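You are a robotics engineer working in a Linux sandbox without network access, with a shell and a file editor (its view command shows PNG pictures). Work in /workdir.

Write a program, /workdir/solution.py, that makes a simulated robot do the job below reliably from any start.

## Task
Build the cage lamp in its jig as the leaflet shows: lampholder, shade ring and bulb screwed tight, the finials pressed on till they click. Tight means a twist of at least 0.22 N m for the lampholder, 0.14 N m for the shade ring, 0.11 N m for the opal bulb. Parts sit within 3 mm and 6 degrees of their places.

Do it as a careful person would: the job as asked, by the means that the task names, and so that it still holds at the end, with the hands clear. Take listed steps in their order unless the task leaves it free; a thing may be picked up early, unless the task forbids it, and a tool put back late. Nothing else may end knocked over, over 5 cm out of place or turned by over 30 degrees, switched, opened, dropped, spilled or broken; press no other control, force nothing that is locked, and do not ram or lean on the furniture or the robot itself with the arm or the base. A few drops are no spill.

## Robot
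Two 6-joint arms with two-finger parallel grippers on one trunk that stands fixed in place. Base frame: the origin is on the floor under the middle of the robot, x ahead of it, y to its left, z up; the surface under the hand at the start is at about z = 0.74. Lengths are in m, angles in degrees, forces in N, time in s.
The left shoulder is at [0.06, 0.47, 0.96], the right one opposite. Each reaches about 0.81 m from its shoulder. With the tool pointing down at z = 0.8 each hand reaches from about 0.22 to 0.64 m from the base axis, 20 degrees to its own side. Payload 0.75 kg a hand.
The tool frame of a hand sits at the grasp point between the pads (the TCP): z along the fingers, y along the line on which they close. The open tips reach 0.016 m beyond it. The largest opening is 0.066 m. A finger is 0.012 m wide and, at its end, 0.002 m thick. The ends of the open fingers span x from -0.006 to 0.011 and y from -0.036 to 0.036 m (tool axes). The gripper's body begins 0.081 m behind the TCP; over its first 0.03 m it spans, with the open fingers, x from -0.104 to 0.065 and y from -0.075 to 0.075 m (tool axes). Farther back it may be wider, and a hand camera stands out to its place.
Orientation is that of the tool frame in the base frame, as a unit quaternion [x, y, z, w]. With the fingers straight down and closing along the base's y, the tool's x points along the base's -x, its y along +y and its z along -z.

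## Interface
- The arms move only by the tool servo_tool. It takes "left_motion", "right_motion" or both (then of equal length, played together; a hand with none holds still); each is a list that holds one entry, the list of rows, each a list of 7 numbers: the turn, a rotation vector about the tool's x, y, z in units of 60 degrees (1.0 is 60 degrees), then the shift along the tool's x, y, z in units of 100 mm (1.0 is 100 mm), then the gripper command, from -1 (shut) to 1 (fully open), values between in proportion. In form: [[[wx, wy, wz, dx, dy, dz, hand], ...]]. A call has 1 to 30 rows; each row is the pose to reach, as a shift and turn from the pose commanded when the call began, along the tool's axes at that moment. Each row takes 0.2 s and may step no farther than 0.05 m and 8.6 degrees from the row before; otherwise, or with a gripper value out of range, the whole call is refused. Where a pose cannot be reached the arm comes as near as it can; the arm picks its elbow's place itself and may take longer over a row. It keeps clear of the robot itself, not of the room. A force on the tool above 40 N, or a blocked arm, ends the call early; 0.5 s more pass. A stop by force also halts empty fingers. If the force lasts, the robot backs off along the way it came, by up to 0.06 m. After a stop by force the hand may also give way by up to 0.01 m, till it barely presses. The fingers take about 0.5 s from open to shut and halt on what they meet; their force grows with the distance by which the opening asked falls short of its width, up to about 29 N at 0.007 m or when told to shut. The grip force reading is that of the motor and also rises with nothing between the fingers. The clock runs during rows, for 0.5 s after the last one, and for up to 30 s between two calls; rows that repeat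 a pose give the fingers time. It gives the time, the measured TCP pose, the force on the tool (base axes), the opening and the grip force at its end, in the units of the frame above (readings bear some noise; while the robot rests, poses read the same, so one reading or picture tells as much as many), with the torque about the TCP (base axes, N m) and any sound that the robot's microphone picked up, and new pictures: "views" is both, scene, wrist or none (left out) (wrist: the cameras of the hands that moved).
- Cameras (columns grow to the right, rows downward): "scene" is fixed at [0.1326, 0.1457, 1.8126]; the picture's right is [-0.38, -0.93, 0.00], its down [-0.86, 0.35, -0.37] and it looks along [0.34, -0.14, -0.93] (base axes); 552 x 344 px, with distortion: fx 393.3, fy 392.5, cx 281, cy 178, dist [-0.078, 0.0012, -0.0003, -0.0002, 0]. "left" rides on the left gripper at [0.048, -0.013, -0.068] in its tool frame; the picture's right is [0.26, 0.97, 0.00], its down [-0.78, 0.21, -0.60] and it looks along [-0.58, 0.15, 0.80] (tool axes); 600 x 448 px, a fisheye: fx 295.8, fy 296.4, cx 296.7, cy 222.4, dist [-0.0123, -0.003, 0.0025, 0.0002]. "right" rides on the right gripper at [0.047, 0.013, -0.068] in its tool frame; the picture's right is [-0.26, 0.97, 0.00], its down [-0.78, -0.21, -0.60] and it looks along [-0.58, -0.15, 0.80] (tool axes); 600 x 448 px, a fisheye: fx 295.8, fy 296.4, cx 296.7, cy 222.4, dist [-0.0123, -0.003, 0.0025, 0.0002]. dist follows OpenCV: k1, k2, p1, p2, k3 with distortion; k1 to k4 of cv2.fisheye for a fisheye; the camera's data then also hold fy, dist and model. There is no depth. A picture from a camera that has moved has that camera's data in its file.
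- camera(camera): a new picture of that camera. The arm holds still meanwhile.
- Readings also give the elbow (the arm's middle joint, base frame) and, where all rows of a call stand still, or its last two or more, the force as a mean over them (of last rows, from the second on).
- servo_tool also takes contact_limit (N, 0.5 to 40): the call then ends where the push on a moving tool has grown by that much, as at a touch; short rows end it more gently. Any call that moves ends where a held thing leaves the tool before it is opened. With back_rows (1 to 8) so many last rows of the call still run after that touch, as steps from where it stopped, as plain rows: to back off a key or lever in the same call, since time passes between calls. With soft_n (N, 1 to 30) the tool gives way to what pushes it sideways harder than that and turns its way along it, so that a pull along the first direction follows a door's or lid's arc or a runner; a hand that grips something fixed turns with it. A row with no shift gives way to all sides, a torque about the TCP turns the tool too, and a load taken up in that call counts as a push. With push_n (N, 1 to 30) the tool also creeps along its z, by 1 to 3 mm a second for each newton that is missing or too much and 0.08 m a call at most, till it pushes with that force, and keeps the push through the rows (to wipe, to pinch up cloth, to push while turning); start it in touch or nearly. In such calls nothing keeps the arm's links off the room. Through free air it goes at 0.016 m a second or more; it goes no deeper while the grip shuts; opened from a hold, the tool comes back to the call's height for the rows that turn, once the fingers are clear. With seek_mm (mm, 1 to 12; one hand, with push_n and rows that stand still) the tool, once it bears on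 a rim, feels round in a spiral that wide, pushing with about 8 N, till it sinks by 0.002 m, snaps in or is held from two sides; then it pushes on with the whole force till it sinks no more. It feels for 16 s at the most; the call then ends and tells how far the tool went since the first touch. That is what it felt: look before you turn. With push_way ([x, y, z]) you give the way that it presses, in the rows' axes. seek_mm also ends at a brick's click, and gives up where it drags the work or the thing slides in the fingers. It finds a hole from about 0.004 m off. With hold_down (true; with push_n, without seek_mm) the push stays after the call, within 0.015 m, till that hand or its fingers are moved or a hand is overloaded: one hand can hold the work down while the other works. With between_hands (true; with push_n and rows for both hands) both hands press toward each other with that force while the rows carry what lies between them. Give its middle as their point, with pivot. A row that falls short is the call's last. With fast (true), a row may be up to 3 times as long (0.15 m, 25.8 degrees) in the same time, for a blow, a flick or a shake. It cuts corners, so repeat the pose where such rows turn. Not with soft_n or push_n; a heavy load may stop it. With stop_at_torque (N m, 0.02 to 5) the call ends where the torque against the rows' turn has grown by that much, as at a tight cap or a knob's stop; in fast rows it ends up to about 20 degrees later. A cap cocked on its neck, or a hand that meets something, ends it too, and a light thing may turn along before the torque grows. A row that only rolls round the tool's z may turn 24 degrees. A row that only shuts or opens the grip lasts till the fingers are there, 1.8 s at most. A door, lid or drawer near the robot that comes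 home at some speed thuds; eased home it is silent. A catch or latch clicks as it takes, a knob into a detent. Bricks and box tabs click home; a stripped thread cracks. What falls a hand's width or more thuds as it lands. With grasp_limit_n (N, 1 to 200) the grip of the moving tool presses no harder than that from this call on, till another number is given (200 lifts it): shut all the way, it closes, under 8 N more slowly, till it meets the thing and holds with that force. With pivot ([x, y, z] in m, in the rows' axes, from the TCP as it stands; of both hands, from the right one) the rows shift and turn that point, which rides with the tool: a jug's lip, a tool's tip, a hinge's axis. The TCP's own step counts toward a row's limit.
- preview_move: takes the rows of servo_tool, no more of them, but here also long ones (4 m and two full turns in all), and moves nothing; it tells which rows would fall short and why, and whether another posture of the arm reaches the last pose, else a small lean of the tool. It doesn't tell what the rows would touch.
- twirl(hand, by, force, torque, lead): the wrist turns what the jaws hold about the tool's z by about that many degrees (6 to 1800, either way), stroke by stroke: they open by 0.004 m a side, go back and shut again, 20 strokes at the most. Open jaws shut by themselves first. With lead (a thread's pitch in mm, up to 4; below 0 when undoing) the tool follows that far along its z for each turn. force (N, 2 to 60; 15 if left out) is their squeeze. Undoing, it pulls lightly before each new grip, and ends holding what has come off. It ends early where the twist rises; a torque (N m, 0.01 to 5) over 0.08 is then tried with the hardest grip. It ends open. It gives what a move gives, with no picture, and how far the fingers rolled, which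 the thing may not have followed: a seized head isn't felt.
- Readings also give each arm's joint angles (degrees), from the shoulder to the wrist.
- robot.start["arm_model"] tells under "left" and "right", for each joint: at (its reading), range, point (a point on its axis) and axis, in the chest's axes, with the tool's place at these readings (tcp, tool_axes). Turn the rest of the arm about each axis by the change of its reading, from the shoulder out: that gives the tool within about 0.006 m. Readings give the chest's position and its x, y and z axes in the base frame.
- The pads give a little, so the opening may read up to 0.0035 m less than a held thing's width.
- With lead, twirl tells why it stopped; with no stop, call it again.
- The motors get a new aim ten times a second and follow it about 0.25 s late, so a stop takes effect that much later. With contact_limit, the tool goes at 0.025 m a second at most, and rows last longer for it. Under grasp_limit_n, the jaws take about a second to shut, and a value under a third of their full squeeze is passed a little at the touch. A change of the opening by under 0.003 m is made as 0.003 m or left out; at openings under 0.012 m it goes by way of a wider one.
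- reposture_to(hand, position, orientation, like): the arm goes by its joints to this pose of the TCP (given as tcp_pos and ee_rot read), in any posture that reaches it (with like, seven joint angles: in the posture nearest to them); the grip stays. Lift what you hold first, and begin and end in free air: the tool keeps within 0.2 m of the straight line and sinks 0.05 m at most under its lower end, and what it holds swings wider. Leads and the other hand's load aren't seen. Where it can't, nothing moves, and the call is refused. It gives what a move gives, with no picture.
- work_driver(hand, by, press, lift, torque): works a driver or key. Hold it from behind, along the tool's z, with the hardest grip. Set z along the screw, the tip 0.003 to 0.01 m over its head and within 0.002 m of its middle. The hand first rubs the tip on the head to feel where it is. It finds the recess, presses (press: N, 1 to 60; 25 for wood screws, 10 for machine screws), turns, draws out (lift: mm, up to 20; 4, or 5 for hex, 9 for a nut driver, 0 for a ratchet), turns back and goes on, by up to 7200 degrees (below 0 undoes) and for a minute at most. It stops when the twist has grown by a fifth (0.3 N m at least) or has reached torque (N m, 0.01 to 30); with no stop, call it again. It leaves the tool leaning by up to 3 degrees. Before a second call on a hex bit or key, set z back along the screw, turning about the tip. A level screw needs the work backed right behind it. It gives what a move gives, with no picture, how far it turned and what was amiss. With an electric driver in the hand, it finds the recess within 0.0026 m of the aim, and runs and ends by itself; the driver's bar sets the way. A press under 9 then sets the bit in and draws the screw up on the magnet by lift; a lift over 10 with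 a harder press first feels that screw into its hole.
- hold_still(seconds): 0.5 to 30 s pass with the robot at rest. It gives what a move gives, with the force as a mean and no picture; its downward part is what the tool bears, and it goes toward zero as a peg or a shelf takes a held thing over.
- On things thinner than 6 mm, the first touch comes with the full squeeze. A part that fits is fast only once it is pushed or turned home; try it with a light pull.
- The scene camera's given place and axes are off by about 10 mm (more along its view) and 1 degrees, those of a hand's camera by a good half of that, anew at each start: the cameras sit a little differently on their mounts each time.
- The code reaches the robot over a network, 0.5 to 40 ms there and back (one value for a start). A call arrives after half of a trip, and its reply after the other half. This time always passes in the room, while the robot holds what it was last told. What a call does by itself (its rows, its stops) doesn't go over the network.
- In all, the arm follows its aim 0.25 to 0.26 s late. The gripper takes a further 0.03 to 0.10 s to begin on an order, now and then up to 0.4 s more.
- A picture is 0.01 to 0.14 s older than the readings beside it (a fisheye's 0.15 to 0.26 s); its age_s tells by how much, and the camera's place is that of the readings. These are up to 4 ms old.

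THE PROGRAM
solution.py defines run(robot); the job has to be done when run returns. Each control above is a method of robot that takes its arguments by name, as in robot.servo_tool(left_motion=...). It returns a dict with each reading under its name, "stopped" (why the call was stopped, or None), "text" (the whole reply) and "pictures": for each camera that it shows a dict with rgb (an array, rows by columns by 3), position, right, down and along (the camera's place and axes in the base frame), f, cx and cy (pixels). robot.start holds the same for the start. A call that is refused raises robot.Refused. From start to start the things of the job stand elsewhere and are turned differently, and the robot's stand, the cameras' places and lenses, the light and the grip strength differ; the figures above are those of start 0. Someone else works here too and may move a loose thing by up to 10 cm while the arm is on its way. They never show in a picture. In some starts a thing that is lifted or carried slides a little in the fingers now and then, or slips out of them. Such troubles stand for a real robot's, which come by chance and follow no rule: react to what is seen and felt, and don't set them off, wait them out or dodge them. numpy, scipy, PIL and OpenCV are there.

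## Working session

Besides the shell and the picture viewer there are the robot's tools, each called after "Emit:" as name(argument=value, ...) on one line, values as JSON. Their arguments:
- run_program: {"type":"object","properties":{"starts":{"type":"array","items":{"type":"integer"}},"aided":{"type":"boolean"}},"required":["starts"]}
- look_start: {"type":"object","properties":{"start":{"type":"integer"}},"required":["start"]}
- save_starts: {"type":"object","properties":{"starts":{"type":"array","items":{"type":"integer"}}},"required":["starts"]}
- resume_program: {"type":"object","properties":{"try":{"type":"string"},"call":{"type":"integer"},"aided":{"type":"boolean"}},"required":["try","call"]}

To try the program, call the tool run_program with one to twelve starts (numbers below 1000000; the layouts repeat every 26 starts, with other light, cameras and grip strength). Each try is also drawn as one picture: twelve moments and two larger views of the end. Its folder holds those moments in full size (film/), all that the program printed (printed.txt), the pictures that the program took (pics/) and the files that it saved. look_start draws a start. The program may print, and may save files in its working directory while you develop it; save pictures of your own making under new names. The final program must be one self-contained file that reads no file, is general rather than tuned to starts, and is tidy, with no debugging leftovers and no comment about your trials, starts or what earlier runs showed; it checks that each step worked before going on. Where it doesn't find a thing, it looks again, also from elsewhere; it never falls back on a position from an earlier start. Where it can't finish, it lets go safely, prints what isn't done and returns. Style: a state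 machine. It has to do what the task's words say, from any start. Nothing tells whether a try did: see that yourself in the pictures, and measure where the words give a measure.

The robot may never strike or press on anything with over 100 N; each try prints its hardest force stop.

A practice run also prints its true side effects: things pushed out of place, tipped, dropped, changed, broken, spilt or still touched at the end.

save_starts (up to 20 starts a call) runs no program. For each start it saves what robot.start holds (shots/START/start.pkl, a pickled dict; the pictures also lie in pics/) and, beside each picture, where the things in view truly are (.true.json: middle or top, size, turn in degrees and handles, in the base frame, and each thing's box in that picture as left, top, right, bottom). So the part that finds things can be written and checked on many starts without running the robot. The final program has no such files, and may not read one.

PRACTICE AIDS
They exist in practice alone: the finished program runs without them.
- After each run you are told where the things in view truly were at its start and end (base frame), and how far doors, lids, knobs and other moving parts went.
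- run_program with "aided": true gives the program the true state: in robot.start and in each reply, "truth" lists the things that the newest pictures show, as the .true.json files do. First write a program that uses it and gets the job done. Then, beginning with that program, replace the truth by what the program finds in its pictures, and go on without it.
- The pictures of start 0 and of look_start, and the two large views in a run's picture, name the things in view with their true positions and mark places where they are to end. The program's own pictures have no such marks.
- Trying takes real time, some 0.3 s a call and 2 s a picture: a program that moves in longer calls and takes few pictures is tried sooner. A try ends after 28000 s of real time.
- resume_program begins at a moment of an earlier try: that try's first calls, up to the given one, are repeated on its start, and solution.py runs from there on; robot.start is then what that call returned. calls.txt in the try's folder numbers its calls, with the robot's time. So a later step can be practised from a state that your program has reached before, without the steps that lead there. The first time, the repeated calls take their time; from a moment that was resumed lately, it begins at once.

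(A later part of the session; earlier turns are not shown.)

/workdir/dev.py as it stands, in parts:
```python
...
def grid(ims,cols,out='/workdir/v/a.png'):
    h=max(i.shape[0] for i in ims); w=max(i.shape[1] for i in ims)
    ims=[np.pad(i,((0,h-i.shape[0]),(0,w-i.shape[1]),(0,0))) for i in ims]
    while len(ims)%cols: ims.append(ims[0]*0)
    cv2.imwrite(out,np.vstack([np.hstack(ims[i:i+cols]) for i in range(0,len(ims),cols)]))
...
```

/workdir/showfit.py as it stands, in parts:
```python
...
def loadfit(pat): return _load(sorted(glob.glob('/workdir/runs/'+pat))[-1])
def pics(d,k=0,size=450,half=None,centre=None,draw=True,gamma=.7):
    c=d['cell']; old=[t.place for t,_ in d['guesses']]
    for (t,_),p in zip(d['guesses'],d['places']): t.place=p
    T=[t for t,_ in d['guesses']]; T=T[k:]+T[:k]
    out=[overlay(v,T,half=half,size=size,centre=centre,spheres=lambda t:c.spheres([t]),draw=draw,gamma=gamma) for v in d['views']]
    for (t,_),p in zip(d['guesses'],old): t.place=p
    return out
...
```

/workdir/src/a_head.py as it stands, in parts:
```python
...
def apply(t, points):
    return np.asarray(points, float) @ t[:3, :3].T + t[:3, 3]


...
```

```bash
cd /workdir && cat exp/rec.py mock.py rep.py showfit.py dev.py mkdev.sh mk.sh; ls exp runs
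```

```text
# ---- dev recorder (not part of the final program)
import re as _re, pickle as _pk, os as _os, glob as _gl, json as _js, time as _tm, traceback as _tb
np.set_printoptions(linewidth=200, suppress=True, precision=2)
_R = dict(n=0, last=0, t=0.0, robot=None, job=None, reply=None, fits=0, index=[], log=None, truth=None)
class _Pickler(_pk.Pickler):
    def persistent_id(s, o):
        if isinstance(o, type) and globals().get(o.__name__) is o: return ('c', o.__name__)
        if o is _R['robot'] and o is not None: return ('r',)
class _Unpickler(_pk.Unpickler):
    def persistent_load(s, p): return globals()[p[1]] if p[0] == 'c' else _R['robot']
def _dump(o, f):
    with open(f, 'wb') as h: _Pickler(h, 4).dump(o)
def _load(f):
    with open(f, 'rb') as h: return _Unpickler(h).load()
View.__getstate__ = lambda s: {k: v for k, v in s.__dict__.items() if k not in ('rgb', 'free', 'tint')}
def _vset(s, d): s.__dict__.update(d); s.rgb = np.asarray(s.picture['rgb'], np.float32)
View.__setstate__ = _vset
def _log(*a):
    if _R['log']: print(*a, file=_R['log'], flush=True)
def _f(v, k=1, d=1): return '[' + ' '.join('%.*f' % (d, x * k) for x in np.ravel(v)) + ']'
def _rel(job, arm):
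    if not job.carries: return ''
    c = job.carry
    if c.arm is not arm: return ''
    try:
        t = (inverse(c.goal) @ arm.load.place) if arm.load else inverse(c.thing.place @ c.hold) @ arm.tool
        if arm.load: return 'seat' + _f(arm.load.place[:3, 3] - c.goal[:3, 3], 1e3) + _f(np.degrees(c.goal[:3, :3] @ rotvec(t[:3, :3])))
        return 'hold' + _f(t[:3, 3], 1e3) + _f(np.degrees(rotvec(t[:3, :3])))
    except Exception as e: return repr(e)
class _Robot:
    def __init__(s, r): s.r = r; s.start = r.start; s.Refused = r.Refused
    def __getattr__(s, name):
        f = getattr(s.r, name)
        def call(**k):
            r = f(**k); _R['n'] += 1
            if 'time_s' in r: _R.update(last=_R['n'], t=r['time_s'], reply=r)
            if r.get('truth'): _R['truth'] = r['truth']
            _R['pending'] = (name, k, r)
            if name == 'camera': _log('  %d camera %s' % (_R['n'], k.get('camera')))
            return r
        return call
_call0 = Cell.call
def _call(s, name, **k):
    r = _call0(s, name, **k)
    sides = [a for a in s.arms if a.side + '_motion' in k or k.get('hand') == a.side]
    extra = ' '.join(l for l in r['text'].splitlines() if not l.startswith(('left_', 'right_', 'chest', 'time')))
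    for a in sides or s.arms:
        _log('  %d %.1fs %s %s%s %s %s w%.1f F%s T%s %s %s' % (_R['n'], r['time_s'], name[:5], a.side[0], len(k[a.side + '_motion'][0]) if a.side + '_motion' in k else '',
             ''.join('%s=%s ' % (x, y) for x, y in k.items() if x not in ('left_motion', 'right_motion', 'hand', 'position', 'orientation', 'like')), _rel(_R['job'], a), a.width * 1e3, _f(a.force, 1, 0), _f(a.torque, 1, 2), r['stopped'] or '', _re.sub(r"\w+ joints allow a turn[^]]*]", "", extra)[:300]))
    return r
Cell.call = _call
_measure0 = Cell.measure
def _measure(s, guesses, views, *a, **k):
    before = [t.place.copy() for t, _ in guesses]
    fit = _measure0(s, guesses, views, *a, **k); _R['fits'] += 1
    name = 'fit/%04d_%d_%s.pkl' % (_R['n'], _R['fits'], guesses[0][0].name.replace(' ', ''))
    if len(views) < 8: _dump(dict(cell=s, guesses=guesses, views=views, places=fit.places, drifts=fit.drifts, truth=_R['truth']), name)
    _log('  FIT', name[4:-4], len(views), ' | '.join('%s %.2f/%d d%s%s e%s' % (t.name, su, se, _f(p[:3, 3] - b[:3, 3], 1e3), _f(np.degrees(rotvec(p[:3, :3] @ b[:3, :3].T))), _f(np.r_[d[:3] * 1e3, np.degrees(d[3:])])) if np.any(w) else '%s %.2f' % (t.name, su)
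         for (t, w), su, se, p, b, d in zip(guesses, fit.support, fit.seen, fit.places, before, fit.doubt)), 'drift', _f(fit.drifts, 1e3))
    return fit
Cell.measure = _measure
_step0 = Job.step
def _step(s, state):
    what = s.carry.thing.name if s.carries else ''
    name = 'ck/%04d_%02d_%s.pkl' % (_R['last'], len(_R['index']) % 100, state.__name__)
    _dump((s, state.__name__), name)
    r = _R['reply']; _R['index'].append((_os.path.abspath(name), state.__name__, _R['last'], _R['t'], np.r_[r['left_tcp_pos'], r['right_tcp_pos'], r['left_width'], r['right_width']]))
    _pk.dump(_R['index'], open('ck/index.pkl', 'wb'))
    _log('%s %s (call %d, %.0fs, cpu %.0f)' % (state.__name__.upper(), what, _R['last'], _R['t'], _tm.process_time()))
    stop = _R['cfg'].get('stop')
    if stop and state.__name__ == stop[0] and (len(stop) < 2 or what == stop[1]) and (len(stop) < 3 or sum(t.name == what and t.seat is not None for t in s.cell.things) >= stop[2]): return None
    nxt = _step0(s, state)
    if state.__name__ in ('choose', 'tidy') and s.carries and nxt and nxt.__name__ == 'fetch':
        _log('  PLAN', ' + '.join('%s %s cost %.1f lean %d>%d' % (k.thing.name, k.arm.side, k.cost, np.degrees(np.arccos(-(k.thing.place @ k.hold)[2, 2])), np.degrees(np.arccos(-(k.goal @ k.hold)[2, 2]))) for k in s.carries))
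    return nxt
Job.step = _step
_learn0 = Arm.learn
def _learn(s, goal):
    with open('learn.pkl', 'ab') as h: _pk.dump((s.side, s.load.name if s.load else '', goal, s.q, s.middle, _R['n']), h)
    _learn0(s, goal)
Arm.learn = _learn
_stock0 = Cell.take_stock
def _stock(s, views, *a, **k):
    _dump(dict(cell=s, views=views), 'survey%d.pkl' % _R['n']); _stock0(s, views, *a, **k)
    _log('  STOCK', ' '.join('%s%s' % (t.name, _f(t.middle, 1e3, 0)) for t in s.things))
Cell.take_stock = _stock
_setback0 = Setback.__init__
def _setback(s, *a): _setback0(s, *a); _log('  SETBACK', *a)
Setback.__init__ = _setback
def run(robot):
    for d in ('ck', 'fit'): _os.makedirs(d, exist_ok=True)
    r = _R['robot'] = _Robot(robot); _R['log'] = open('log.txt', 'w'); _R['reply'] = st = robot.start
    _R['cfg'] = cfg = _js.load(open('/workdir/cfg.json'))
    try:
        if st['time_s'] > 0.5:
            now = np.r_[st['left_tcp_pos'], st['right_tcp_pos'], st['left_width'], st['right_width']]
            rows = [row for f in sorted(_gl.glob('/workdir/runs/*/ck/index.pkl')) if cfg.get('try', '') in f for row in _pk.load(open(f, 'rb')) if row[1] in cfg.get('state', row[1])]
            row = min(rows, key=lambda row: round(norm(row[4] - now) * 1e3 + abs(row[3] - st['time_s']) * 0.1, 2))
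            print('resume', row[0], row[3], st['time_s'], norm(row[4] - now)); _R.update(n=row[2], last=row[2], t=st['time_s'])
            job, state = _load(row[0]); _R['job'] = job
            for a in job.cell.arms: a.read(st)
            for k, v in Job(None, job.cell).__dict__.items(): job.__dict__.setdefault(k, v)
            job.run(getattr(job, cfg.get('enter', state)))
        else:
            job = _R['job'] = Job(r); job.run(job.survey)
    except Exception:
        _log(_tb.format_exc()); print(_tb.format_exc()[-700:])
    print('ended at call', _R['n'], 'time %.0f' % _R['t'], 'fitted', sum(t.seat is not None for t in _R['job'].cell.things))
from dev import *
import traceback
class Robot:
    """kinematic stand-in: the arms follow their aims exactly"""
    def __init__(s):
        s.t=0; s.calls=0; s.pics=0; s.cmd={k:forward(k,posture(k,*PARK)) for k in SIDES}; s.w={k:.066 for k in SIDES}; s.job=None
        s.start=s.reply(); s.start['pictures']={k:s.pic(k) for k in SIDES}
    def mount(s,k):
        g=SIDES[k]; return pose([.048,.013*g,-.068],Rotation.from_matrix(np.array([[-.26*g,.97,0],[-.78,-.21*g,-.6],[-.58,-.15*g,.8]]).T).as_matrix())
    def now(s,k):
        q=backward(k,s.cmd[k]); 
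        if s.job: q=q-[a for a in s.job.cell.arms if a.side==k][0].middle
        return forward(k,q)
    def pic(s,k):
        c=s.now(k)@s.mount(k)
        return dict(position=c[:3,3],right=c[:3,0],down=c[:3,1],along=c[:3,2],f=295.8,fy=296.4,cx=296.7,cy=222.4,dist=[-.0123,-.003,.0025,.0002],rgb=np.zeros((448,600,3),np.uint8))
    def reply(s):
        r=dict(stopped=None,text='',time_s=s.t); s.calls+=1
        for k in SIDES:
            t=s.now(k); r.update({k+'_tcp_pos':t[:3,3],k+'_ee_rot':Rotation.from_matrix(t[:3,:3]).as_quat(),k+'_width':s.w[k],k+'_ft_force':[0,0,0],k+'_torque':[0,0,0]})
        return r
    def camera(s,camera): s.pics+=1; return dict(pictures={camera:s.pic(camera)})
    def reposture_to(s,hand,position,orientation,like): s.cmd[hand]=pose(position,Rotation.from_quat(orientation).as_matrix()); s.t+=.8; return s.reply()
    def servo_tool(s,**k):
        for side in SIDES:
            if side+'_motion' in k:
                rows=np.array(k[side+'_motion'][0]); assert len(rows)<=30 and np.isfinite(rows).all(); r=rows[-1]
                s.cmd[side]=s.cmd[side]@pose(r[3:6]*.1,turn(r[:3]*rad(60))); s.t+=.2*len(rows)+.5
                w=(r[6]+1)/2*.066
                if 'stop_at_torque' in k: s.job.turner.twist=9
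                s.w[side]=w if w>0 else (s.w[side] if s.shut.get(side) else s.job.carry.width-.001); s.shut[side]=w==0
        return s.reply()
    shut={}
    class Refused(Exception): pass
class FakeFit:
    def __init__(s,guesses,views):
        s.places=[t.place for t,_ in guesses]; s.support=[.8]*len(guesses); s.seen=[100]*len(guesses); s.doubt=[np.zeros(6)]*len(guesses)
Cell.measure=lambda s,g,v:FakeFit(g,v)
import dev
_route=dev.route; STATS=[]
def _r(arm,goal,ob,margin=0.022):
    t=time.time(); p=_route(arm,goal,ob,margin)
    STATS.append((time.time()-t,margin,-1 if p is None else len(p),0 if p is None else travel(np.vstack([arm.q,p])[1:],np.vstack([arm.q,p])[:-1]).sum()/max(.05,travel(arm.q,goal)))); return p
dev.route=_r
def mock(n,verbose=True,hook=None):
    r=Robot(); job=Job(r); r.job=job; c=job.cell
    c.things=[Thing(a,b) for a,b in pickle.load(open('/workdir/shots/%d/found.pkl'%n,'rb'))]; c.floor=TABLE
    for a in c.arms: a.read(r.reply()); a.take_aim()
    state=job.tidy; Job.height=-1; t0=time.time(); line=''
    while state:
        t1=time.time(); name=state.__name__
        try: state=state()
        except Setback as e:
            print(n,'SETBACK in',name,e); break
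        if verbose and name in('choose','tidy') and state==job.fetch:
            def d(k):
                a=k.thing.place@k.hold; b=k.goal@k.hold
                return '%s%.1f(%d>%d)'%(k.arm.side[0],k.cost,np.degrees(np.arccos(-a[2,2])),np.degrees(np.arccos(-b[2,2])))
            line+=' %s:%s%s'%(job.carry.thing.name[:4],'+'.join(d(k) for k in job.carries),'' if job.carries[-1].seat.base else '*')
        if hook: hook(job,name)
        if time.time()-t1>4: line+=' [%s %.0fs]'%(name,time.time()-t1)
    print(n,c.jig.place[:2,3],'cpu %.0f sim %.0f calls %d pics %d'%(time.time()-t0,r.t,r.calls,r.pics),line,flush=True)
    print('   routes %d, %.0fs, slow:'%(len(STATS),sum(s[0] for s in STATS)),' '.join('%.0fs/%g/%d/%.1f'%s for s in STATS if s[0]>1.5 or s[2]<0)); STATS.clear()
    return job
if __name__=='__main__':
    for n in sys.argv[1:]: mock(int(n))
import sys,re,glob
# one line per part: states, insert heights, setbacks
for f in sorted(glob.glob('/workdir/runs/%s*/log.txt'%sys.argv[1])):
    print('==',f.split('/')[3]); line=''; st=''
    for l in open(f):
        m=re.match(r'([A-Z_]+) (.*?) ?\(call (\d+), (\d+)s, cpu (\d+)',l)
        if m:
            st=m[1]; last=m
            if st in('RECOVER','SEARCH') : line+=' %s@%s'%(st,m[3])
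            if st=='INSERT': line+=' ins@%s:'%m[3]
            if st=='TIGHTEN': line+='|'
            continue
        if 'PLAN' in l:
            if line: print(line)
            line='%4s %4ss '%(last[3],last[4])+re.sub(r'cost |lean |eft|ight','',l.strip()[5:]).replace(' + '+l.split()[1],' +')
        if 'SETBACK' in l and 'torque grew' not in l: line+=' !!'+l.strip()[8:90]
        if 'Error' in l: line+=' ##'+l.strip()[:150]
        g=re.search(r'servo [lr](\d+) .*seat\[(\S+) (\S+) (\S+)\]',l)
        if g and st=='INSERT': line+=('R' if int(g[1])==17 else '')+'%.0f,'%float(g[4])
        if 'FIT' in l:
            g=re.search(r' (\d\.\d\d)/(\d+) d\[(\S+) (\S+) (\S+)\]\[(\S+) (\S+) (\S+)\]',l)
            if g:
                v=[float(x) for x in g.groups()[2:]]
                line+=' %s%s(%.0f,%.0f)'%(st[0].lower(),g[1][1:],sum(x*x for x in v[:3])**.5,sum(x*x for x in v[3:])**.5)
        if st=='TIGHTEN' and re.search(r'servo [lr]1  ',l) and 'w%.0f'%0 not in l:
            T=re.search(r'T\[\S+ \S+ (\S+)\]',l)
            if T and float(T[1])>.24: line+=T[1][1:]
        g=re.search(r'(sound|heard)[^\n]{0,60}',l)
        if g: line+=' ~'+g[0]
    print(line); print('     end',last[3],last[4]+'s cpu',last[5])
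from dev import *
exec(compile(open('/workdir/exp/rec.py').read().split('class _Robot')[0],'rec','exec'))
def loadfit(pat): return _load(sorted(glob.glob('/workdir/runs/'+pat))[-1])
def pics(d,k=0,size=450,half=None,centre=None,draw=True,gamma=.7):
    c=d['cell']; old=[t.place for t,_ in d['guesses']]
    for (t,_),p in zip(d['guesses'],d['places']): t.place=p
    T=[t for t,_ in d['guesses']]; T=T[k:]+T[:k]
    out=[overlay(v,T,half=half,size=size,centre=centre,spheres=lambda t:c.spheres([t]),draw=draw,gamma=gamma) for v in d['views']]
    for (t,_),p in zip(d['guesses'],old): t.place=p
    return out
if __name__=='__main__':
    ims=[]
    for p in sys.argv[1:]: ims+=pics(loadfit(p))
    grid(ims,min(len(ims),4 if len(ims)>6 else 3 if len(ims)>4 else len(ims)))
import glob,pickle,time,sys,os
for f in sorted(glob.glob('/workdir/src/[a-y]_*.py')): exec(compile(open(f).read(),f,'exec'))
np.set_printoptions(linewidth=220,suppress=True,precision=2)
def old_views(run,links,tags=None):
    L=[o for o in pickle.load(open(run+'/log.pkl','rb')) if o['pictures'] and 'time_s' in o and (tags is None or o['tag'] in tags)]
    for s,l in links.items():
        if l.mount is None:
            m=[inverse(told_pose(o,s))@told_camera(o['pictures'][s]) for o in L if o['side']==s]
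            l.mount=pose(np.mean([a[:3,3] for a in m],0),Rotation.from_matrix([a[:3,:3] for a in m]).mean().as_matrix())
    V=[]
    for o in L:
        v=View(links[o['side']],o['pictures'][o['side']],o[o['side']+'_width']); v.o=o; V.append(v)
    return V
def show_err(l):
    e=l.errors; print(l.side,'off',np.degrees(e[:6]),'tilt',np.degrees(e[6:8]),'shift',e[8:11]*1e3,'cam',np.degrees(e[11:14]),e[14:]*1e3)
def plane(v,o,u,w,half,size=500,gamma=0.7,tick=0.01,hw=None):
    """picture of plane through o; u right, w up"""
    hw=hw or half; n=int(size*hw/half)
    a=(np.arange(n)+0.5)/n*2*hw-hw; b=(np.arange(size)+0.5)/size*2*half-half
    P=np.array(o)+a[None,:,None]*np.array(u)-b[:,None,None]*np.array(w)
    px=v.project(P).astype(np.float32); im=cv2.remap(v.rgb,px,None,cv2.INTER_CUBIC)
    im=np.ascontiguousarray((255*(np.clip(im,0,255)/255)**gamma).astype(np.uint8)[...,::-1]); ov=im.copy()
    for k in range(-int(max(half,hw)/tick),int(max(half,hw)/tick)+1):
        x=int((k*tick+hw)/(2*hw)*n); y=int((half-k*tick)/(2*half)*size); c=(0,0,255) if k==0 else (255,100,0)
        cv2.line(ov,(x,0),(x,size),c); cv2.line(ov,(0,y),(n,y),c)
        if k%(1 if half/tick<7 else 2)==0:
            cv2.putText(im,'%g'%round(k*tick*1e3),(x+2,12),0,0.4,(0,120,0)); cv2.putText(im,'%g'%round(k*tick*1e3),(2,y-2),0,0.4,(0,120,0))
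    return cv2.addWeighted(im,0.7,ov,0.3,0)
def grid(ims,cols,out='/workdir/v/a.png'):
    h=max(i.shape[0] for i in ims); w=max(i.shape[1] for i in ims)
    ims=[np.pad(i,((0,h-i.shape[0]),(0,w-i.shape[1]),(0,0))) for i in ims]
    while len(ims)%cols: ims.append(ims[0]*0)
    cv2.imwrite(out,np.vstack([np.hstack(ims[i:i+cols]) for i in range(0,len(ims),cols)]))
def boxc(lo,hi): return np.array([[x,y,z] for x in (lo[0],hi[0]) for y in (lo[1],hi[1]) for z in (lo[2],hi[2])])
def cal0():
    links,nud=pickle.load(open('/workdir/cal0.pkl','rb')); V=old_views('/workdir/runs/003_start0',links,['look'])
    for v,n in zip(V,nud): v.nudge=n; v.locate()
    return links,V
def top(v,c,half,**k): return plane(v,c,[0,-1,0],[1,0,0],half,**k)
def side(v,c,half,**k):
    d=unit((np.array(c)-v.eye)*[1,1,0]); return plane(v,c,np.cross(d,UP),UP,half,**k)
class T0:
    def __init__(s,shape,place): s.shape,s.place=shape,place
NONE=np.zeros((0,4))
def overlay(v,things,half=None,size=600,centre=None,gamma=0.7,spheres=NONE,draw=True,robot=False):
    c=v.project(apply(things[0].place,things[0].shape.middle) if centre is None else np.array(centre))
    if half is None: half=1.15*things[0].shape.radius*v.focal[0]/norm(v.eye-apply(things[0].place,things[0].shape.middle))+6
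    k=size/2/half; M=np.array([[-k,0,size/2+k*c[0]],[0,-k,size/2+k*c[1]]])
    im=cv2.warpAffine(v.rgb,M,(size,size),flags=cv2.INTER_CUBIC)
    im=np.ascontiguousarray((255*(np.clip(im,0,255)/255)**gamma).astype(np.uint8)[...,::-1])
    if draw:
      for t in things:
        tr=Trace(v,t,t.place,spheres(t) if callable(spheres) else spheres,4,600); a=tr.agreement(np.zeros(len(tr.points)),1.2).max(1,initial=0)/np.where(tr.outline,1,.5)
        for p,o,g in zip(tr.pixels@M[:,:2].T+M[:,2],tr.outline,a):
            cv2.circle(im,(int(p[0]*8),int(p[1]*8)),10,((0,255,0) if g>0.4 else (0,0,255)) if o else (255,200,0),-1,cv2.LINE_AA,3)
    if robot:
        for s in v.robot:
            d=norm(s[:3]-v.eye)
            if d<s[3]*1.2 or (s[:3]-v.eye)@v.camera[:3,2]<0.2*d: continue
            p=M@np.r_[v.project(s[:3]),1]; cv2.circle(im,(int(p[0]),int(p[1])),int(k*v.focal[0]*np.arcsin(s[3]/d)),(255,0,255),1,cv2.LINE_AA)
    return im
import json
class Fake:
    pass
def survey(run,cal=True):
    if isinstance(run,int): run=sorted(glob.glob('/workdir/runs/*_start%d/log.pkl'%run),key=lambda f:'007' not in f and '008' not in f)[0][:-8]
    L=pickle.load(open(run+'/log.pkl','rb')); c=Fake(); c.arms=[Arm(c,k) for k in SIDES]; V=[]
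    for a in c.arms:
        m=[inverse(told_pose(o,a.side))@told_camera(o['pictures'][a.side]) for o in L if o['side']==a.side]
        a.linkage.mount=pose(np.mean([x[:3,3] for x in m],0),Rotation.from_matrix([x[:3,:3] for x in m]).mean().as_matrix())
    done=cal and os.path.exists(run+'/cal.pkl')
    if done:
        err,nud=pickle.load(open(run+'/cal.pkl','rb'))
        for a,e in zip(c.arms,err): a.linkage.errors=e
    for o in L:
        for a in c.arms: a.read(o)
        a=c.arms[o['side']=='right']; V.append(View(a,o['pictures'][a.side]))
    if done:
        for v,n in zip(V,nud): v.nudge=n; v.locate()
    elif cal:
        for cell,reach in ((0.002,20),(0.0015,6),(0.00125,3)): n=calibrate(V,cell,reach)
        print(run,n)
        pickle.dump(([a.linkage.errors for a in c.arms],[v.nudge for v in V]),open(run+'/cal.pkl','wb'))
    return c,V
def truth(n):
    T={}
    for f in glob.glob('/workdir/shots/%d/pics/*.true.json'%(n%26)):
        d=json.load(open(f))
        for t in (d if isinstance(d,list) else d['things']): T[(t['name'],tuple(t['centre']))]=t
    return list(T.values())
def bgr(v,gamma=0.8): return np.ascontiguousarray((255*(np.clip(v.rgb,0,255)/255)**gamma).astype(np.uint8)[::-1,::-1,::-1])
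RUNS=[0,2,3,4,7,8,9,10,16,19,21,23]
#!/bin/bash
# mkdev.sh 'cfg json' [extra files] -> solution.py with the recorder
cd /workdir; echo "${1:-{\}}" > cfg.json; shift; ./mk.sh src/[a-y]_*.py "$@" exp/rec.py; python -m py_compile solution.py
#!/bin/bash
# mk.sh files... -> solution.py
cd /workdir; python - "$@" <<'P'
import sys
open('solution.py','w').write('\n\n'.join(open(f).read().rstrip('\n')+'\n' for f in sys.argv[1:]))
P
exp:
base.py
e1.py
e2.py
e3.py
m1.py
m2.py
m3.py
mos.py
rec.py
s1.py
t_find.py
t_rib.py
x_screw.py
x_strip.py

runs:
003_start0
004_start0
005_start0
006_start0
006_start5
007_start0
007_start10
007_start16
007_start19
007_start2
007_start21
007_start23
007_start3
007_start4
007_start7
007_start8
007_start9
008_start0
008_start10
008_start19
008_start4
009_start10
009_start4
010_start4
011_start0
011_start10
011_start21
011_start4
012_start0
013_start0
014_start0
014_start10
014_start4
014_start8
```

```bash
cd /workdir && export OMP_NUM_THREADS=1 && python rep.py 014 | cut -c1-420; nproc; free -g | head -2; for r in 0 4 8 10; do ls -l --time-style=full-iso runs/014_start$r/ck | awk '{print $7,$9}' | sed -n '2p;$p'; done; grep -c camera runs/014_start0/log.txt
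```

```text
== 014_start0
 s.72(0,0)
  25   56s cord grip r 0.3 11>12 f.62(1,1) a.68(2,2) ins@34:23,16,0, v.76(0,0)
  40   99s collar r 0.4 12>11 f.83(1,0) a.82(1,0) ins@52:69,61,56,48,0, v.91(1,1)
  60  140s hub r 1.8 36>35 f.87(0,0) a.87(1,0) ins@71:53,44,40,39,R31,0, v.84(1,1)
  80  178s lampholder r 0.1 23>23 f.74(1,0) a.62(1,1) ins@91:14,6,6,||||||||||.32.46.64.80 v.79(1,0)
 146  363s sleeve r 0.7 23>24 f.74(1,0) a.71(1,0) ins@156:72,69,73,R60,0, v.54(2,1)
 164  402s shade ring r 0.6 23>24 f.85(0,0) a.73(1,1) ins@174:22,20,23,R10,9,||||||||.45 v.82(0,0)
 221  566s bulb r 1.5 32>48 f.81(3,3) a.50(3,3) ins@235:27,18,13,||||||||||.33.81 v.60(4,2)
 288  742s rib l 3.6 54>56 f.85(1,0) a.88(3,2) ins@302:22,20,21,R18,23,R19,19,R10,-1, v.55(5,4)
 314  814s rib l 1.6 43>25 + r 1.6 52>50 f.88(1,1) f.81(1,1) a.78(2,1) ins@337:22,15,-1, v.71(2,3)
 343  878s rib l 1.2 52>51 f.79(0,1) a.74(2,1) ins@358:26,20,24,R19,24,R18,25,R19, !!the rib did not go in RECOVER@367 a.77(12,7) ins@369:24,22,22,R20,24,R20,22,R18, !!the rib did not go in RECOVER@379 a.76(14,8) ins@381:23,22,24,R20,R23,R19,24,R20, !!the rib did not go in RECOVER@391 a.78(11,6) ins@396:23,21,21,R19,22,R20,20,R19, !!the rib did not go in RECOVER@405 a.77(13,7) ins@410:23,21,22,R20,22,R18,22,R19, !!th
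     end 410 1060s cpu 42
== 014_start10
 s.72(0,0)
  25   56s cord grip r 0.0 11>12 f.56(1,2) a.54(1,1) ins@34:22,20,24,R21,21,R16,-0, v.64(1,1)
  44  109s collar r 0.2 0>0 f.78(2,0) !!the fingers missed the collar RECOVER@53 SEARCH@55
  60  142s collar r 0.2 0>0 f.81(0,0) !!the fingers missed the collar RECOVER@67 SEARCH@67
  72  170s collar r 0.2 0>0 f.83(1,0) !!the fingers missed the collar RECOVER@79 SEARCH@79 RECOVER@82 SEARCH@82 ##ValueError: list.remove(x): x not in list
     end 82 188s cpu 25
== 014_start4
 s.70(0,0)
  25   56s finial l 1.0 23>23 f.65(1,0)
  36   92s cord grip r 0.5 24>23 f.54(7,6) a.57(7,4) ins@45:22,16,0, v.63(0,0)
  51  126s collar r 1.0 12>11 f.78(3,0) a.80(2,1) ins@65:66,60,48,1, v.91(1,0)
  72  175s hub r 0.2 12>12 f.81(3,0) a.84(2,1) ins@83:42,29,0, v.83(1,0)
  89  216s lampholder r 0.1 23>24 f.71(0,0) a.59(3,1) ins@99:13,13,12,R7,7,||||||||||.39.49.60.70 v.79(1,0)
 156  399s sleeve r 0.8 23>23 f.71(3,0) a.71(2,1) ins@168:70,68,69,R58,-1, v.50(1,2)
 176  442s shade ring r 0.7 12>12 f.83(2,0) !!the fingers missed the shade ring RECOVER@184 SEARCH@186
     end 186 461s cpu 29
== 014_start8
 s.72(0,0)
  25   55s cord grip r 0.8 24>23 f.66(2,1) a.66(1,1) ins@38:22,20,24,R12,-1, v.66(0,0)
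  46  118s collar l 1.4 12>11 f.14(2,0) !!the collar is not where it was RECOVER@50 SEARCH@50
  56  141s collar l 0.6 12>11 f.75(1,0) a.80(1,0) ins@65:70,62,59,48,1, v.91(1,1)
  73  175s hub r 0.7 23>24 f.84(1,0) a.75(1,0) ins@84:50,41,30,1, v.85(1,1)
  91  215s lampholder r 0.9 36>35 f.75(0,0) a.57(1,1) ins@103:13,13,16,R12,13,R13,13,R12, !!the lampholder did not go in RECOVER@112 a.61(1,0) ins@114:13,16,R12,15,R12,12,R12, !!the lampholder did not go in RECOVER@123 a.63(1,0) ins@125:12,20,R12,13,R12,12,R12, !!the lampholder did not go in RECOVER@134 a.61(1,0) ins@136:17,12,16,R12,17,R11,12,R12, !!the lampholder did not go in RECOVER@146 a.61(1,0) ins@148:14,12,17
     end 148 351s cpu 29
1
               total        used        free      shared  buff/cache   available
Mem:               3           0           3           0           0           3
01:45:04.238432661 0000_00_survey.pkl
02:23:03.234940275 index.pkl
01:45:04.240105502 0000_00_survey.pkl
02:01:16.337163229 index.pkl
01:45:04.395091543 0000_00_survey.pkl
01:57:17.706233277 index.pkl
01:45:04.234846838 0000_00_survey.pkl
01:50:26.240301784 index.pkl
70
```

```bash
cd /workdir && ls -l --time-style=full-iso runs/014_start0/ck | awk '{print substr($7,1,8),$9}' | grep -E "choose|screw|survey|tidy"; grep -E "^CHOOSE|^SCREW" runs/014_start0/log.txt
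```

```text
01:45:04 0000_00_survey.pkl
01:46:59 0025_01_tidy.pkl
01:47:00 0025_02_choose.pkl
01:48:06 0040_10_choose.pkl
01:49:20 0060_18_choose.pkl
01:50:39 0080_26_choose.pkl
01:51:46 0095_32_screw.pkl
01:57:56 0146_44_choose.pkl
01:59:22 0164_52_choose.pkl
02:00:31 0180_58_screw.pkl
02:05:18 0221_68_choose.pkl
02:06:32 0239_74_screw.pkl
02:11:21 0288_86_choose.pkl
02:14:03 0314_94_choose.pkl
02:16:10 0343_05_choose.pkl
CHOOSE  (call 25, 56s, cpu 16)
CHOOSE cord grip (call 40, 99s, cpu 18)
CHOOSE collar (call 60, 140s, cpu 20)
CHOOSE hub (call 80, 178s, cpu 21)
SCREW lampholder (call 95, 211s, cpu 24)
CHOOSE lampholder (call 146, 363s, cpu 25)
CHOOSE sleeve (call 164, 402s, cpu 26)
SCREW shade ring (call 180, 434s, cpu 28)
CHOOSE shade ring (call 221, 566s, cpu 29)
SCREW bulb (call 239, 608s, cpu 31)
CHOOSE bulb (call 288, 742s, cpu 32)
CHOOSE rib (call 314, 814s, cpu 34)
CHOOSE rib (call 343, 878s, cpu 36)
```

```bash
cd /workdir && export OMP_NUM_THREADS=1 && ls runs/014_start0/fit | tail -22 | tr '\n' ' '; sed -n '/^CHOOSE bulb/,/call 381/p' runs/014_start0/log.txt | cut -c1-230
```

```text
0150_14_sleeve.pkl 0157_15_sleeve.pkl 0166_16_sleeve.pkl 0168_17_shadering.pkl 0175_18_shadering.pkl 0223_19_shadering.pkl 0226_20_bulb.pkl 0236_21_bulb.pkl 0290_22_bulb.pkl 0292_23_rib.pkl 0303_24_rib.pkl 0316_25_rib.pkl 0319_26_rib.pkl 0327_27_rib.pkl 0338_28_rib.pkl 0345_29_rib.pkl 0348_30_rib.pkl 0359_31_rib.pkl 0371_32_rib.pkl 0383_33_rib.pkl 0397_34_rib.pkl 0411_35_rib.pkl CHOOSE bulb (call 288, 742s, cpu 32)
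  PLAN rib left cost 3.6 lean 54>56
FETCH rib (call 288, 742s, cpu 33)
  291 748.8s servo l28  hold[3.0 -0.3 -48.1][0.0 0.1 -0.0] w23.0 F[5 1 -1] T[-0.11 0.07 -0.12]  
  292 camera left
  FIT 0292_23_rib 1 rib 0.85/166 d[-0.2 -0.7 0.6][0.4 0.3 -0.0] e[0.9 1.0 0.7 0.8 0.2 0.8] drift [0.0 -0.1 -0.2]
GRASP rib (call 291, 749s, cpu 33)
  293 751.4s servo l10  hold[2.0 -0.9 1.9][-0.3 -0.2 0.0] w23.0 F[0 0 -1] T[-0.06 -0.04 0.04]  
  294 752.7s servo l4  hold[1.7 -1.0 1.1][0.2 -0.1 -0.4] w23.0 F[-2 -0 -2] T[0.05 -0.02 0.08]  
  295 754.0s servo l4  hold[1.8 -0.7 1.1][0.1 -0.0 -0.1] w23.0 F[-2 -0 -2] T[0.03 -0.05 0.12]  
  296 755.0s servo l1 grasp_limit_n=200  hold[1.5 0.4 0.6][-0.1 -0.0 -0.0] w5.0 F[-0 0 -1] T[-0.13 -0.05 0.08]  
  297 757.1s servo l8  seat[-15.3 395.3 -22.5][-0.8 4.7 -29.9] w5.0 F[4 2 -2] T[-0.11 0.06 -0.20]  
BRING rib (call 297, 757s, cpu 33)
  298 762.7s servo r25   w65.9 F[-3 -0 -2] T[0.05 -0.29 0.02]  
  299 768.2s servo l23  seat[-16.5 166.5 188.2][8.1 -7.1 -26.0] w5.0 F[-8 6 -5] T[0.05 0.21 -0.09]  
  300 773.3s servo l23  seat[-0.3 0.2 31.7][0.1 0.1 -0.1] w5.0 F[-3 3 -2] T[0.04 -0.07 -0.03]  
ALIGN rib (call 300, 773s, cpu 33)
  301 camera left
  302 779.7s servo r28   w65.9 F[1 1 -2] T[0.01 0.05 -0.05]  
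  303 camera right
  FIT 0303_24_rib 2 rib 0.88/193 d[-3.0 -1.3 0.4][-1.3 -0.5 -1.5] e[0.6 0.3 0.5 0.4 0.4 0.8] | hub 0.86/152 d[-0.4 0.2 0.1][-0.1 -0.3 -1.7] e[0.4 0.2 0.2 0.3 0.3 0.5] | jig 0.81 drift [-0.1 0.8 0.8 0.9 -0.3 -0.4]
INSERT rib (call 302, 780s, cpu 34)
  304 781.5s servo l6  seat[-1.2 -0.2 22.4][-0.0 0.4 0.1] w5.0 F[-3 3 -1] T[0.09 -0.01 0.06]  
  305 783.8s servo l9  seat[4.2 -1.4 20.2][-1.0 -0.0 0.3] w5.0 F[6 -6 2] T[0.12 0.08 0.08]  
  306 786.8s servo l12  seat[1.5 -1.1 20.9][-6.8 2.4 0.5] w5.0 F[3 -2 -2] T[-0.16 -0.18 -0.09]  
  307 790.7s servo l17  seat[3.6 5.5 18.4][-0.1 0.6 1.2] w5.1 F[-5 7 4] T[-0.25 0.05 -0.09]  
  308 794.0s servo l14  seat[1.7 5.4 22.9][6.9 -1.7 0.0] w5.0 F[-4 5 -2] T[0.01 -0.14 -0.06]  
  309 798.0s servo l17  seat[5.0 5.7 19.4][-0.2 0.5 0.9] w5.0 F[10 -10 3] T[0.14 0.08 0.12]  
  310 803.9s servo l27  seat[3.8 -0.2 18.8][-1.8 -6.4 0.0] w5.0 F[5 -5 -2] T[-0.10 -0.06 -0.16]  
  311 807.8s servo l17  seat[-0.8 5.6 9.8][0.7 1.1 0.6] w5.0 F[-5 8 1] T[-0.20 -0.11 -0.09]  
  312 810.4s servo l10  seat[5.8 2.4 -0.8][-0.3 -0.1 0.4] w5.0 F[1 1 -0] T[-0.16 -0.04 -0.15]  
RELEASE rib (call 312, 810s, cpu 34)
  313 811.3s servo l1  hold[-1.0 -0.6 3.3][-0.5 1.8 0.1] w23.0 F[5 -5 2] T[0.13 0.15 0.13]  
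  314 814.0s servo l11  hold[-0.7 0.3 -45.8][-0.6 1.9 -0.0] w23.0 F[0 -0 -2] T[-0.05 -0.07 -0.06]  
VERIFY rib (call 314, 814s, cpu 34)
  315 camera left
  316 camera right
  FIT 0316_25_rib 2 rib 0.55/300 d[4.4 -0.6 -3.1][-1.0 -1.0 4.0] e[0.7 0.3 0.5 0.2 0.3 0.6] | jig 0.78 drift [1.5 -0.5 -0.4 0.5 -0.4 -0.3]
CHOOSE rib (call 314, 814s, cpu 34)
  PLAN rib left cost 1.6 lean 43>25 + rib right cost 1.6 lean 52>50
FETCH rib (call 314, 814s, cpu 35)
  317 819.8s servo l17  hold[220.0 -65.4 -115.6][-6.0 15.2 -30.1] w23.0 F[10 -7 -1] T[-0.26 0.00 -0.20]  
  318 823.7s servo l17  hold[3.0 1.0 -50.9][-0.1 -0.0 -0.5] w23.0 F[2 -3 -2] T[-0.15 0.07 -0.04]  
  319 camera left
  FIT 0319_26_rib 1 rib 0.88/94 d[0.8 0.1 0.7][-0.1 -1.0 0.4] e[1.4 0.9 1.0 0.5 1.1 0.7] drift [-0.1 0.0 0.5]
GRASP rib (call 318, 824s, cpu 36)
  320 826.5s servo l11  hold[1.0 0.7 -0.8][-0.2 -0.3 -0.6] w23.0 F[-1 0 -2] T[0.01 -0.05 -0.12]  
  321 827.4s servo l1 grasp_limit_n=200  hold[1.3 0.7 -0.7][-0.3 -0.1 -0.2] w4.2 F[-0 -0 -1] T[-0.18 0.14 -0.14]  
  322 829.6s servo l8  seat[345.6 109.6 -125.6][11.4 -17.8 -17.7] w4.2 F[4 -4 -2] T[0.02 0.05 0.18]  
BRING rib (call 322, 830s, cpu 36)
  323 835.5s servo r27   w65.9 F[-3 0 0] T[-0.13 0.14 -0.01]  
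  324 840.1s servo l20  seat[-0.0 -1.0 0.5][-0.3 0.1 0.3] w4.2 F[0 -8 -1] T[0.20 0.05 0.06]  
FETCH rib (call 324, 840s, cpu 36)
  325 845.8s servo r26  hold[1.5 0.1 -48.9][-0.0 0.4 0.1] w22.6 F[-10 -11 -4] T[0.03 -0.25 -0.21]  
  326 camera left
  327 camera right
  FIT 0327_27_rib 2 rib 0.81/129 d[1.1 -0.4 0.3][0.6 -0.1 0.7] e[0.8 0.7 0.9 0.6 0.4 0.7] drift [-0.5 0.6 0.2 0.5 -0.7 -0.2]
GRASP rib (call 325, 846s, cpu 36)
  328 848.1s servo r8  hold[1.7 -4.1 1.6][0.1 0.3 0.2] w22.6 F[5 6 1] T[-0.01 0.05 0.01]  
  329 849.4s servo r4  hold[2.6 -4.6 2.3][0.0 0.3 0.3] w22.6 F[9 11 0] T[-0.18 0.07 0.22]  
  330 850.7s servo r4  hold[2.6 -4.9 2.6][0.0 0.2 0.5] w22.6 F[5 7 -0] T[0.00 -0.04 0.02]  
  331 851.6s servo r1 grasp_limit_n=200  hold[2.8 -4.3 2.6][0.0 0.2 0.9] w5.1 F[2 2 1] T[0.00 0.07 -0.02]  
  332 852.6s servo l1   w22.1 F[-0 -0 -2] T[-0.15 0.10 0.01]  
  333 854.7s servo l8   w22.1 F[-0 -6 0] T[0.14 0.13 0.04]  
BRING rib (call 333, 855s, cpu 36)
  334 860.9s servo r27  seat[0.2 -1.2 30.3][-0.2 -0.0 0.1] w5.0 F[9 4 0] T[-0.09 0.06 0.20]  
ALIGN rib (call 334, 861s, cpu 36)
  335 camera right
  336 865.0s servo l17   w65.9 F[-3 12 1] T[0.14 0.09 0.17]  
  337 868.9s servo l17   w65.9 F[0 -2 -1] T[-0.10 0.04 -0.09]  
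  338 camera left
  FIT 0338_28_rib 2 rib 0.78/198 d[-1.5 0.2 -0.6][0.0 0.7 -0.8] e[0.6 0.5 0.4 0.1 0.3 0.5] | hub 0.90/101 d[1.5 -0.4 0.7][-0.1 0.1 1.2] e[0.5 0.5 0.3 0.3 0.3 0.5] | jig 0.00 drift [-0.4 -0.8 0.1 0.0 0.4 0.2]
INSERT rib (call 337, 869s, cpu 36)
  339 870.8s servo r6  seat[-1.9 0.2 22.0][-0.0 0.1 0.0] w5.0 F[-6 -2 -2] T[0.06 -0.15 -0.12]  
  340 872.7s servo r7  seat[-1.1 -0.4 14.7][-0.2 -0.0 0.2] w5.0 F[-8 -3 -2] T[0.15 -0.26 -0.28]  
  341 874.9s servo r8  seat[3.8 -0.6 -1.3][0.4 0.1 -0.7] w5.0 F[2 0 1] T[0.07 0.12 0.01]  
RELEASE rib (call 341, 875s, cpu 36)
  342 875.8s servo r1  hold[1.3 1.4 2.8][-0.2 0.3 -1.4] w23.0 F[4 1 1] T[0.04 0.04 -0.01]  
  343 878.1s servo r9  hold[2.6 1.6 -47.3][-0.1 0.5 -1.3] w23.0 F[-7 -2 -3] T[0.04 -0.15 -0.19]  
VERIFY rib (call 343, 878s, cpu 36)
  344 camera left
  345 camera right
  FIT 0345_29_rib 2 rib 0.71/254 d[1.9 -0.2 -0.9][1.8 1.9 0.2] e[0.6 0.6 0.8 0.1 0.3 0.5] | jig 0.00 drift [1.6 -0.2 0.2 0.7 -0.5 -0.0]
CHOOSE rib (call 343, 878s, cpu 36)
  PLAN rib left cost 1.2 lean 52>51
FETCH rib (call 343, 878s, cpu 37)
  346 885.1s servo l17  hold[127.9 26.7 -87.9][18.4 -64.8 34.3] w23.5 F[6 -2 -3] T[-0.02 -0.21 -0.05]  
  347 889.0s servo l17  hold[-1.4 -1.2 -49.5][0.1 0.2 -0.3] w23.5 F[10 0 -1] T[-0.13 0.16 -0.13]  
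  348 camera left
  FIT 0348_30_rib 1 rib 0.79/189 d[-0.0 0.4 0.3][0.2 -0.2 -0.8] e[0.9 0.9 0.7 0.2 0.2 0.4] drift [-0.0 0.0 0.1]
GRASP rib (call 347, 889s, cpu 39)
  349 891.4s servo l9  hold[-3.3 -1.2 3.1][-0.0 0.1 -0.4] w23.5 F[1 -0 -3] T[0.16 -0.12 0.16]  
  350 892.7s servo l4  hold[-2.2 -0.6 1.4][-0.2 -0.1 -0.5] w23.5 F[4 0 -2] T[-0.05 0.14 -0.19]  
  351 894.0s servo l4  hold[-0.7 0.3 1.8][-0.2 0.0 -0.1] w23.5 F[-2 1 -2] T[0.00 0.00 -0.01]  
  352 895.0s servo l1 grasp_limit_n=200  hold[0.1 0.5 0.8][-0.2 -0.1 -0.5] w5.0 F[-9 -1 0] T[-0.02 -0.19 0.25]  
  353 897.0s servo l7  seat[15.7 325.1 -25.7][-3.7 3.8 -90.0] w5.0 F[13 0 -3] T[-0.01 0.09 -0.15]  
BRING rib (call 353, 897s, cpu 39)
  354 902.8s servo l24  seat[132.7 357.6 25.1][69.0 -25.9 -147.5] w5.0 F[15 -2 -0] T[-0.08 0.23 -0.01]  
  355 908.2s servo l24  seat[169.2 186.9 158.1][-35.4 6.1 51.9] w5.0 F[12 -8 1] T[0.03 0.23 0.15]  
  356 913.3s servo l23  seat[-1.7 -1.1 35.3][-0.5 0.1 0.0] w5.0 F[-0 1 -1] T[-0.20 0.05 -0.15]  
ALIGN rib (call 356, 913s, cpu 40)
  357 camera left
  358 918.3s servo r21   w65.9 F[2 3 -1] T[0.04 0.06 -0.04]  
  359 camera right
  FIT 0359_31_rib 2 rib 0.74/253 d[-2.2 0.3 0.7][0.7 -0.0 -0.2] e[0.4 0.3 0.4 0.2 0.2 0.5] | hub 0.87/149 d[-1.3 -0.4 -0.5][0.3 0.5 -0.1] e[0.3 0.2 0.3 0.3 0.3 0.4] | jig 0.72 drift [0.5 1.0 -0.2 1.3 -0.4 -0.3]
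INSERT rib (call 358, 918s, cpu 40)
  360 920.1s servo l6  seat[-0.7 -0.8 25.9][-0.3 0.2 0.1] w5.0 F[-0 -0 -0] T[0.13 0.10 0.16]  
  361 922.6s servo l9  seat[2.2 -0.9 20.3][-0.8 0.0 0.5] w5.0 F[1 -3 2] T[0.09 0.02 0.18]  
  362 927.1s servo l20  seat[3.3 -2.4 23.6][-5.3 -5.0 -0.1] w5.0 F[4 -6 -2] T[0.04 0.01 0.13]  
  363 931.0s servo l17  seat[2.1 3.1 18.9][-0.2 0.4 0.7] w5.0 F[-6 8 5] T[-0.07 0.05 0.03]  
  364 935.4s servo l19  seat[-2.1 2.5 24.2][5.0 5.2 -0.0] w5.0 F[1 -3 -1] T[0.27 0.00 0.13]  
  365 939.3s servo l17  seat[5.8 5.9 17.9][-0.2 0.5 1.3] w5.0 F[8 -9 0] T[0.08 -0.09 0.20]  
  366 941.8s servo l10  seat[2.2 2.0 25.2][4.7 -4.7 0.2] w5.0 F[2 -5 -0] T[0.12 0.04 0.19]  
  367 945.8s servo l17  seat[0.8 1.1 18.9][-0.5 0.5 0.4] w5.0 F[6 -8 1] T[0.06 0.09 0.22]  
  SETBACK the rib did not go in
RECOVER rib (call 367, 946s, cpu 40)
  368 947.5s servo l6  seat[-0.6 1.4 29.2][-0.3 1.0 0.4] w5.0 F[2 -3 -2] T[-0.03 0.07 0.07]  
BRING rib (call 368, 948s, cpu 40)
  369 948.8s servo l4  seat[0.8 -0.5 32.5][-0.2 0.2 0.1] w5.0 F[3 -4 -2] T[0.11 -0.07 0.09]  
ALIGN rib (call 369, 949s, cpu 40)
  370 camera left
  371 camera right
  FIT 0371_32_rib 2 rib 0.77/255 d[-11.6 -0.8 1.6][-1.1 6.1 -3.1] e[0.5 0.4 0.4 0.3 0.2 0.6] | hub 0.89/144 d[0.3 0.2 -0.3][-0.0 -0.1 1.4] e[0.3 0.2 0.3 0.3 0.3 0.4] | jig 0.72 drift [1.3 0.2 0.3 0.4 0.1 -0.6]
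INSERT rib (call 369, 949s, cpu 41)
  372 952.9s servo l16  seat[0.7 1.2 24.1][-0.3 0.2 0.4] w5.0 F[0 0 -1] T[-0.06 0.11 0.01]  
  373 955.0s servo l8  seat[2.6 -1.6 21.8][-1.0 -0.1 0.3] w5.0 F[-0 1 0] T[-0.10 0.14 -0.10]  
  374 957.5s servo l10  seat[-2.0 -1.9 21.7][-5.2 5.4 0.1] w5.0 F[0 0 -2] T[-0.12 -0.07 -0.15]  
  375 961.5s servo l17  seat[4.5 4.6 19.5][-0.5 0.3 1.0] w5.0 F[-4 8 6] T[-0.04 -0.11 -0.04]  
  376 965.0s servo l15  seat[3.1 0.1 23.7][-0.8 -6.8 3.3] w5.0 F[2 -1 -1] T[-0.04 0.10 0.06]  
  377 968.9s servo l17  seat[2.1 0.0 19.7][-0.6 0.5 3.6] w5.0 F[-6 10 5] T[0.04 -0.05 0.14]  
  378 973.1s servo l18  seat[-3.0 -1.2 21.9][0.2 7.3 -3.2] w5.0 F[2 -3 -2] T[0.02 -0.06 -0.03]  
  379 977.0s servo l17  seat[5.1 5.0 17.7][-0.3 0.4 -1.7] w5.1 F[7 -9 -1] T[-0.16 0.00 0.04]  
  SETBACK the rib did not go in
RECOVER rib (call 379, 977s, cpu 41)
  380 978.7s servo l6  seat[3.9 3.9 28.7][-0.3 0.8 -1.8] w5.0 F[4 -7 -2] T[0.09 0.07 0.23]  
BRING rib (call 380, 979s, cpu 41)
  381 980.0s servo l4  seat[-1.4 0.3 32.3][-0.0 0.2 0.0] w5.0 F[-3 4 -2] T[0.16 -0.08 0.12]  
ALIGN rib (call 381, 980s, cpu 41)
```

```bash
cd /workdir && export OMP_NUM_THREADS=1 && cat > t.py <<'E'
from showfit import *
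ims=[]
for p in ('0303*','0338*','0359*'):
    d=loadfit('014_start0/fit/'+p); pl=d['places'][0]
    for dr in (False,True):
        ims+=pics(d,size=380,half=60,centre=apply(pl,[0,0,-.015]),draw=dr,gamma=.55)
grid(ims,4)
E
python t.py
```

```text
(no output)
```

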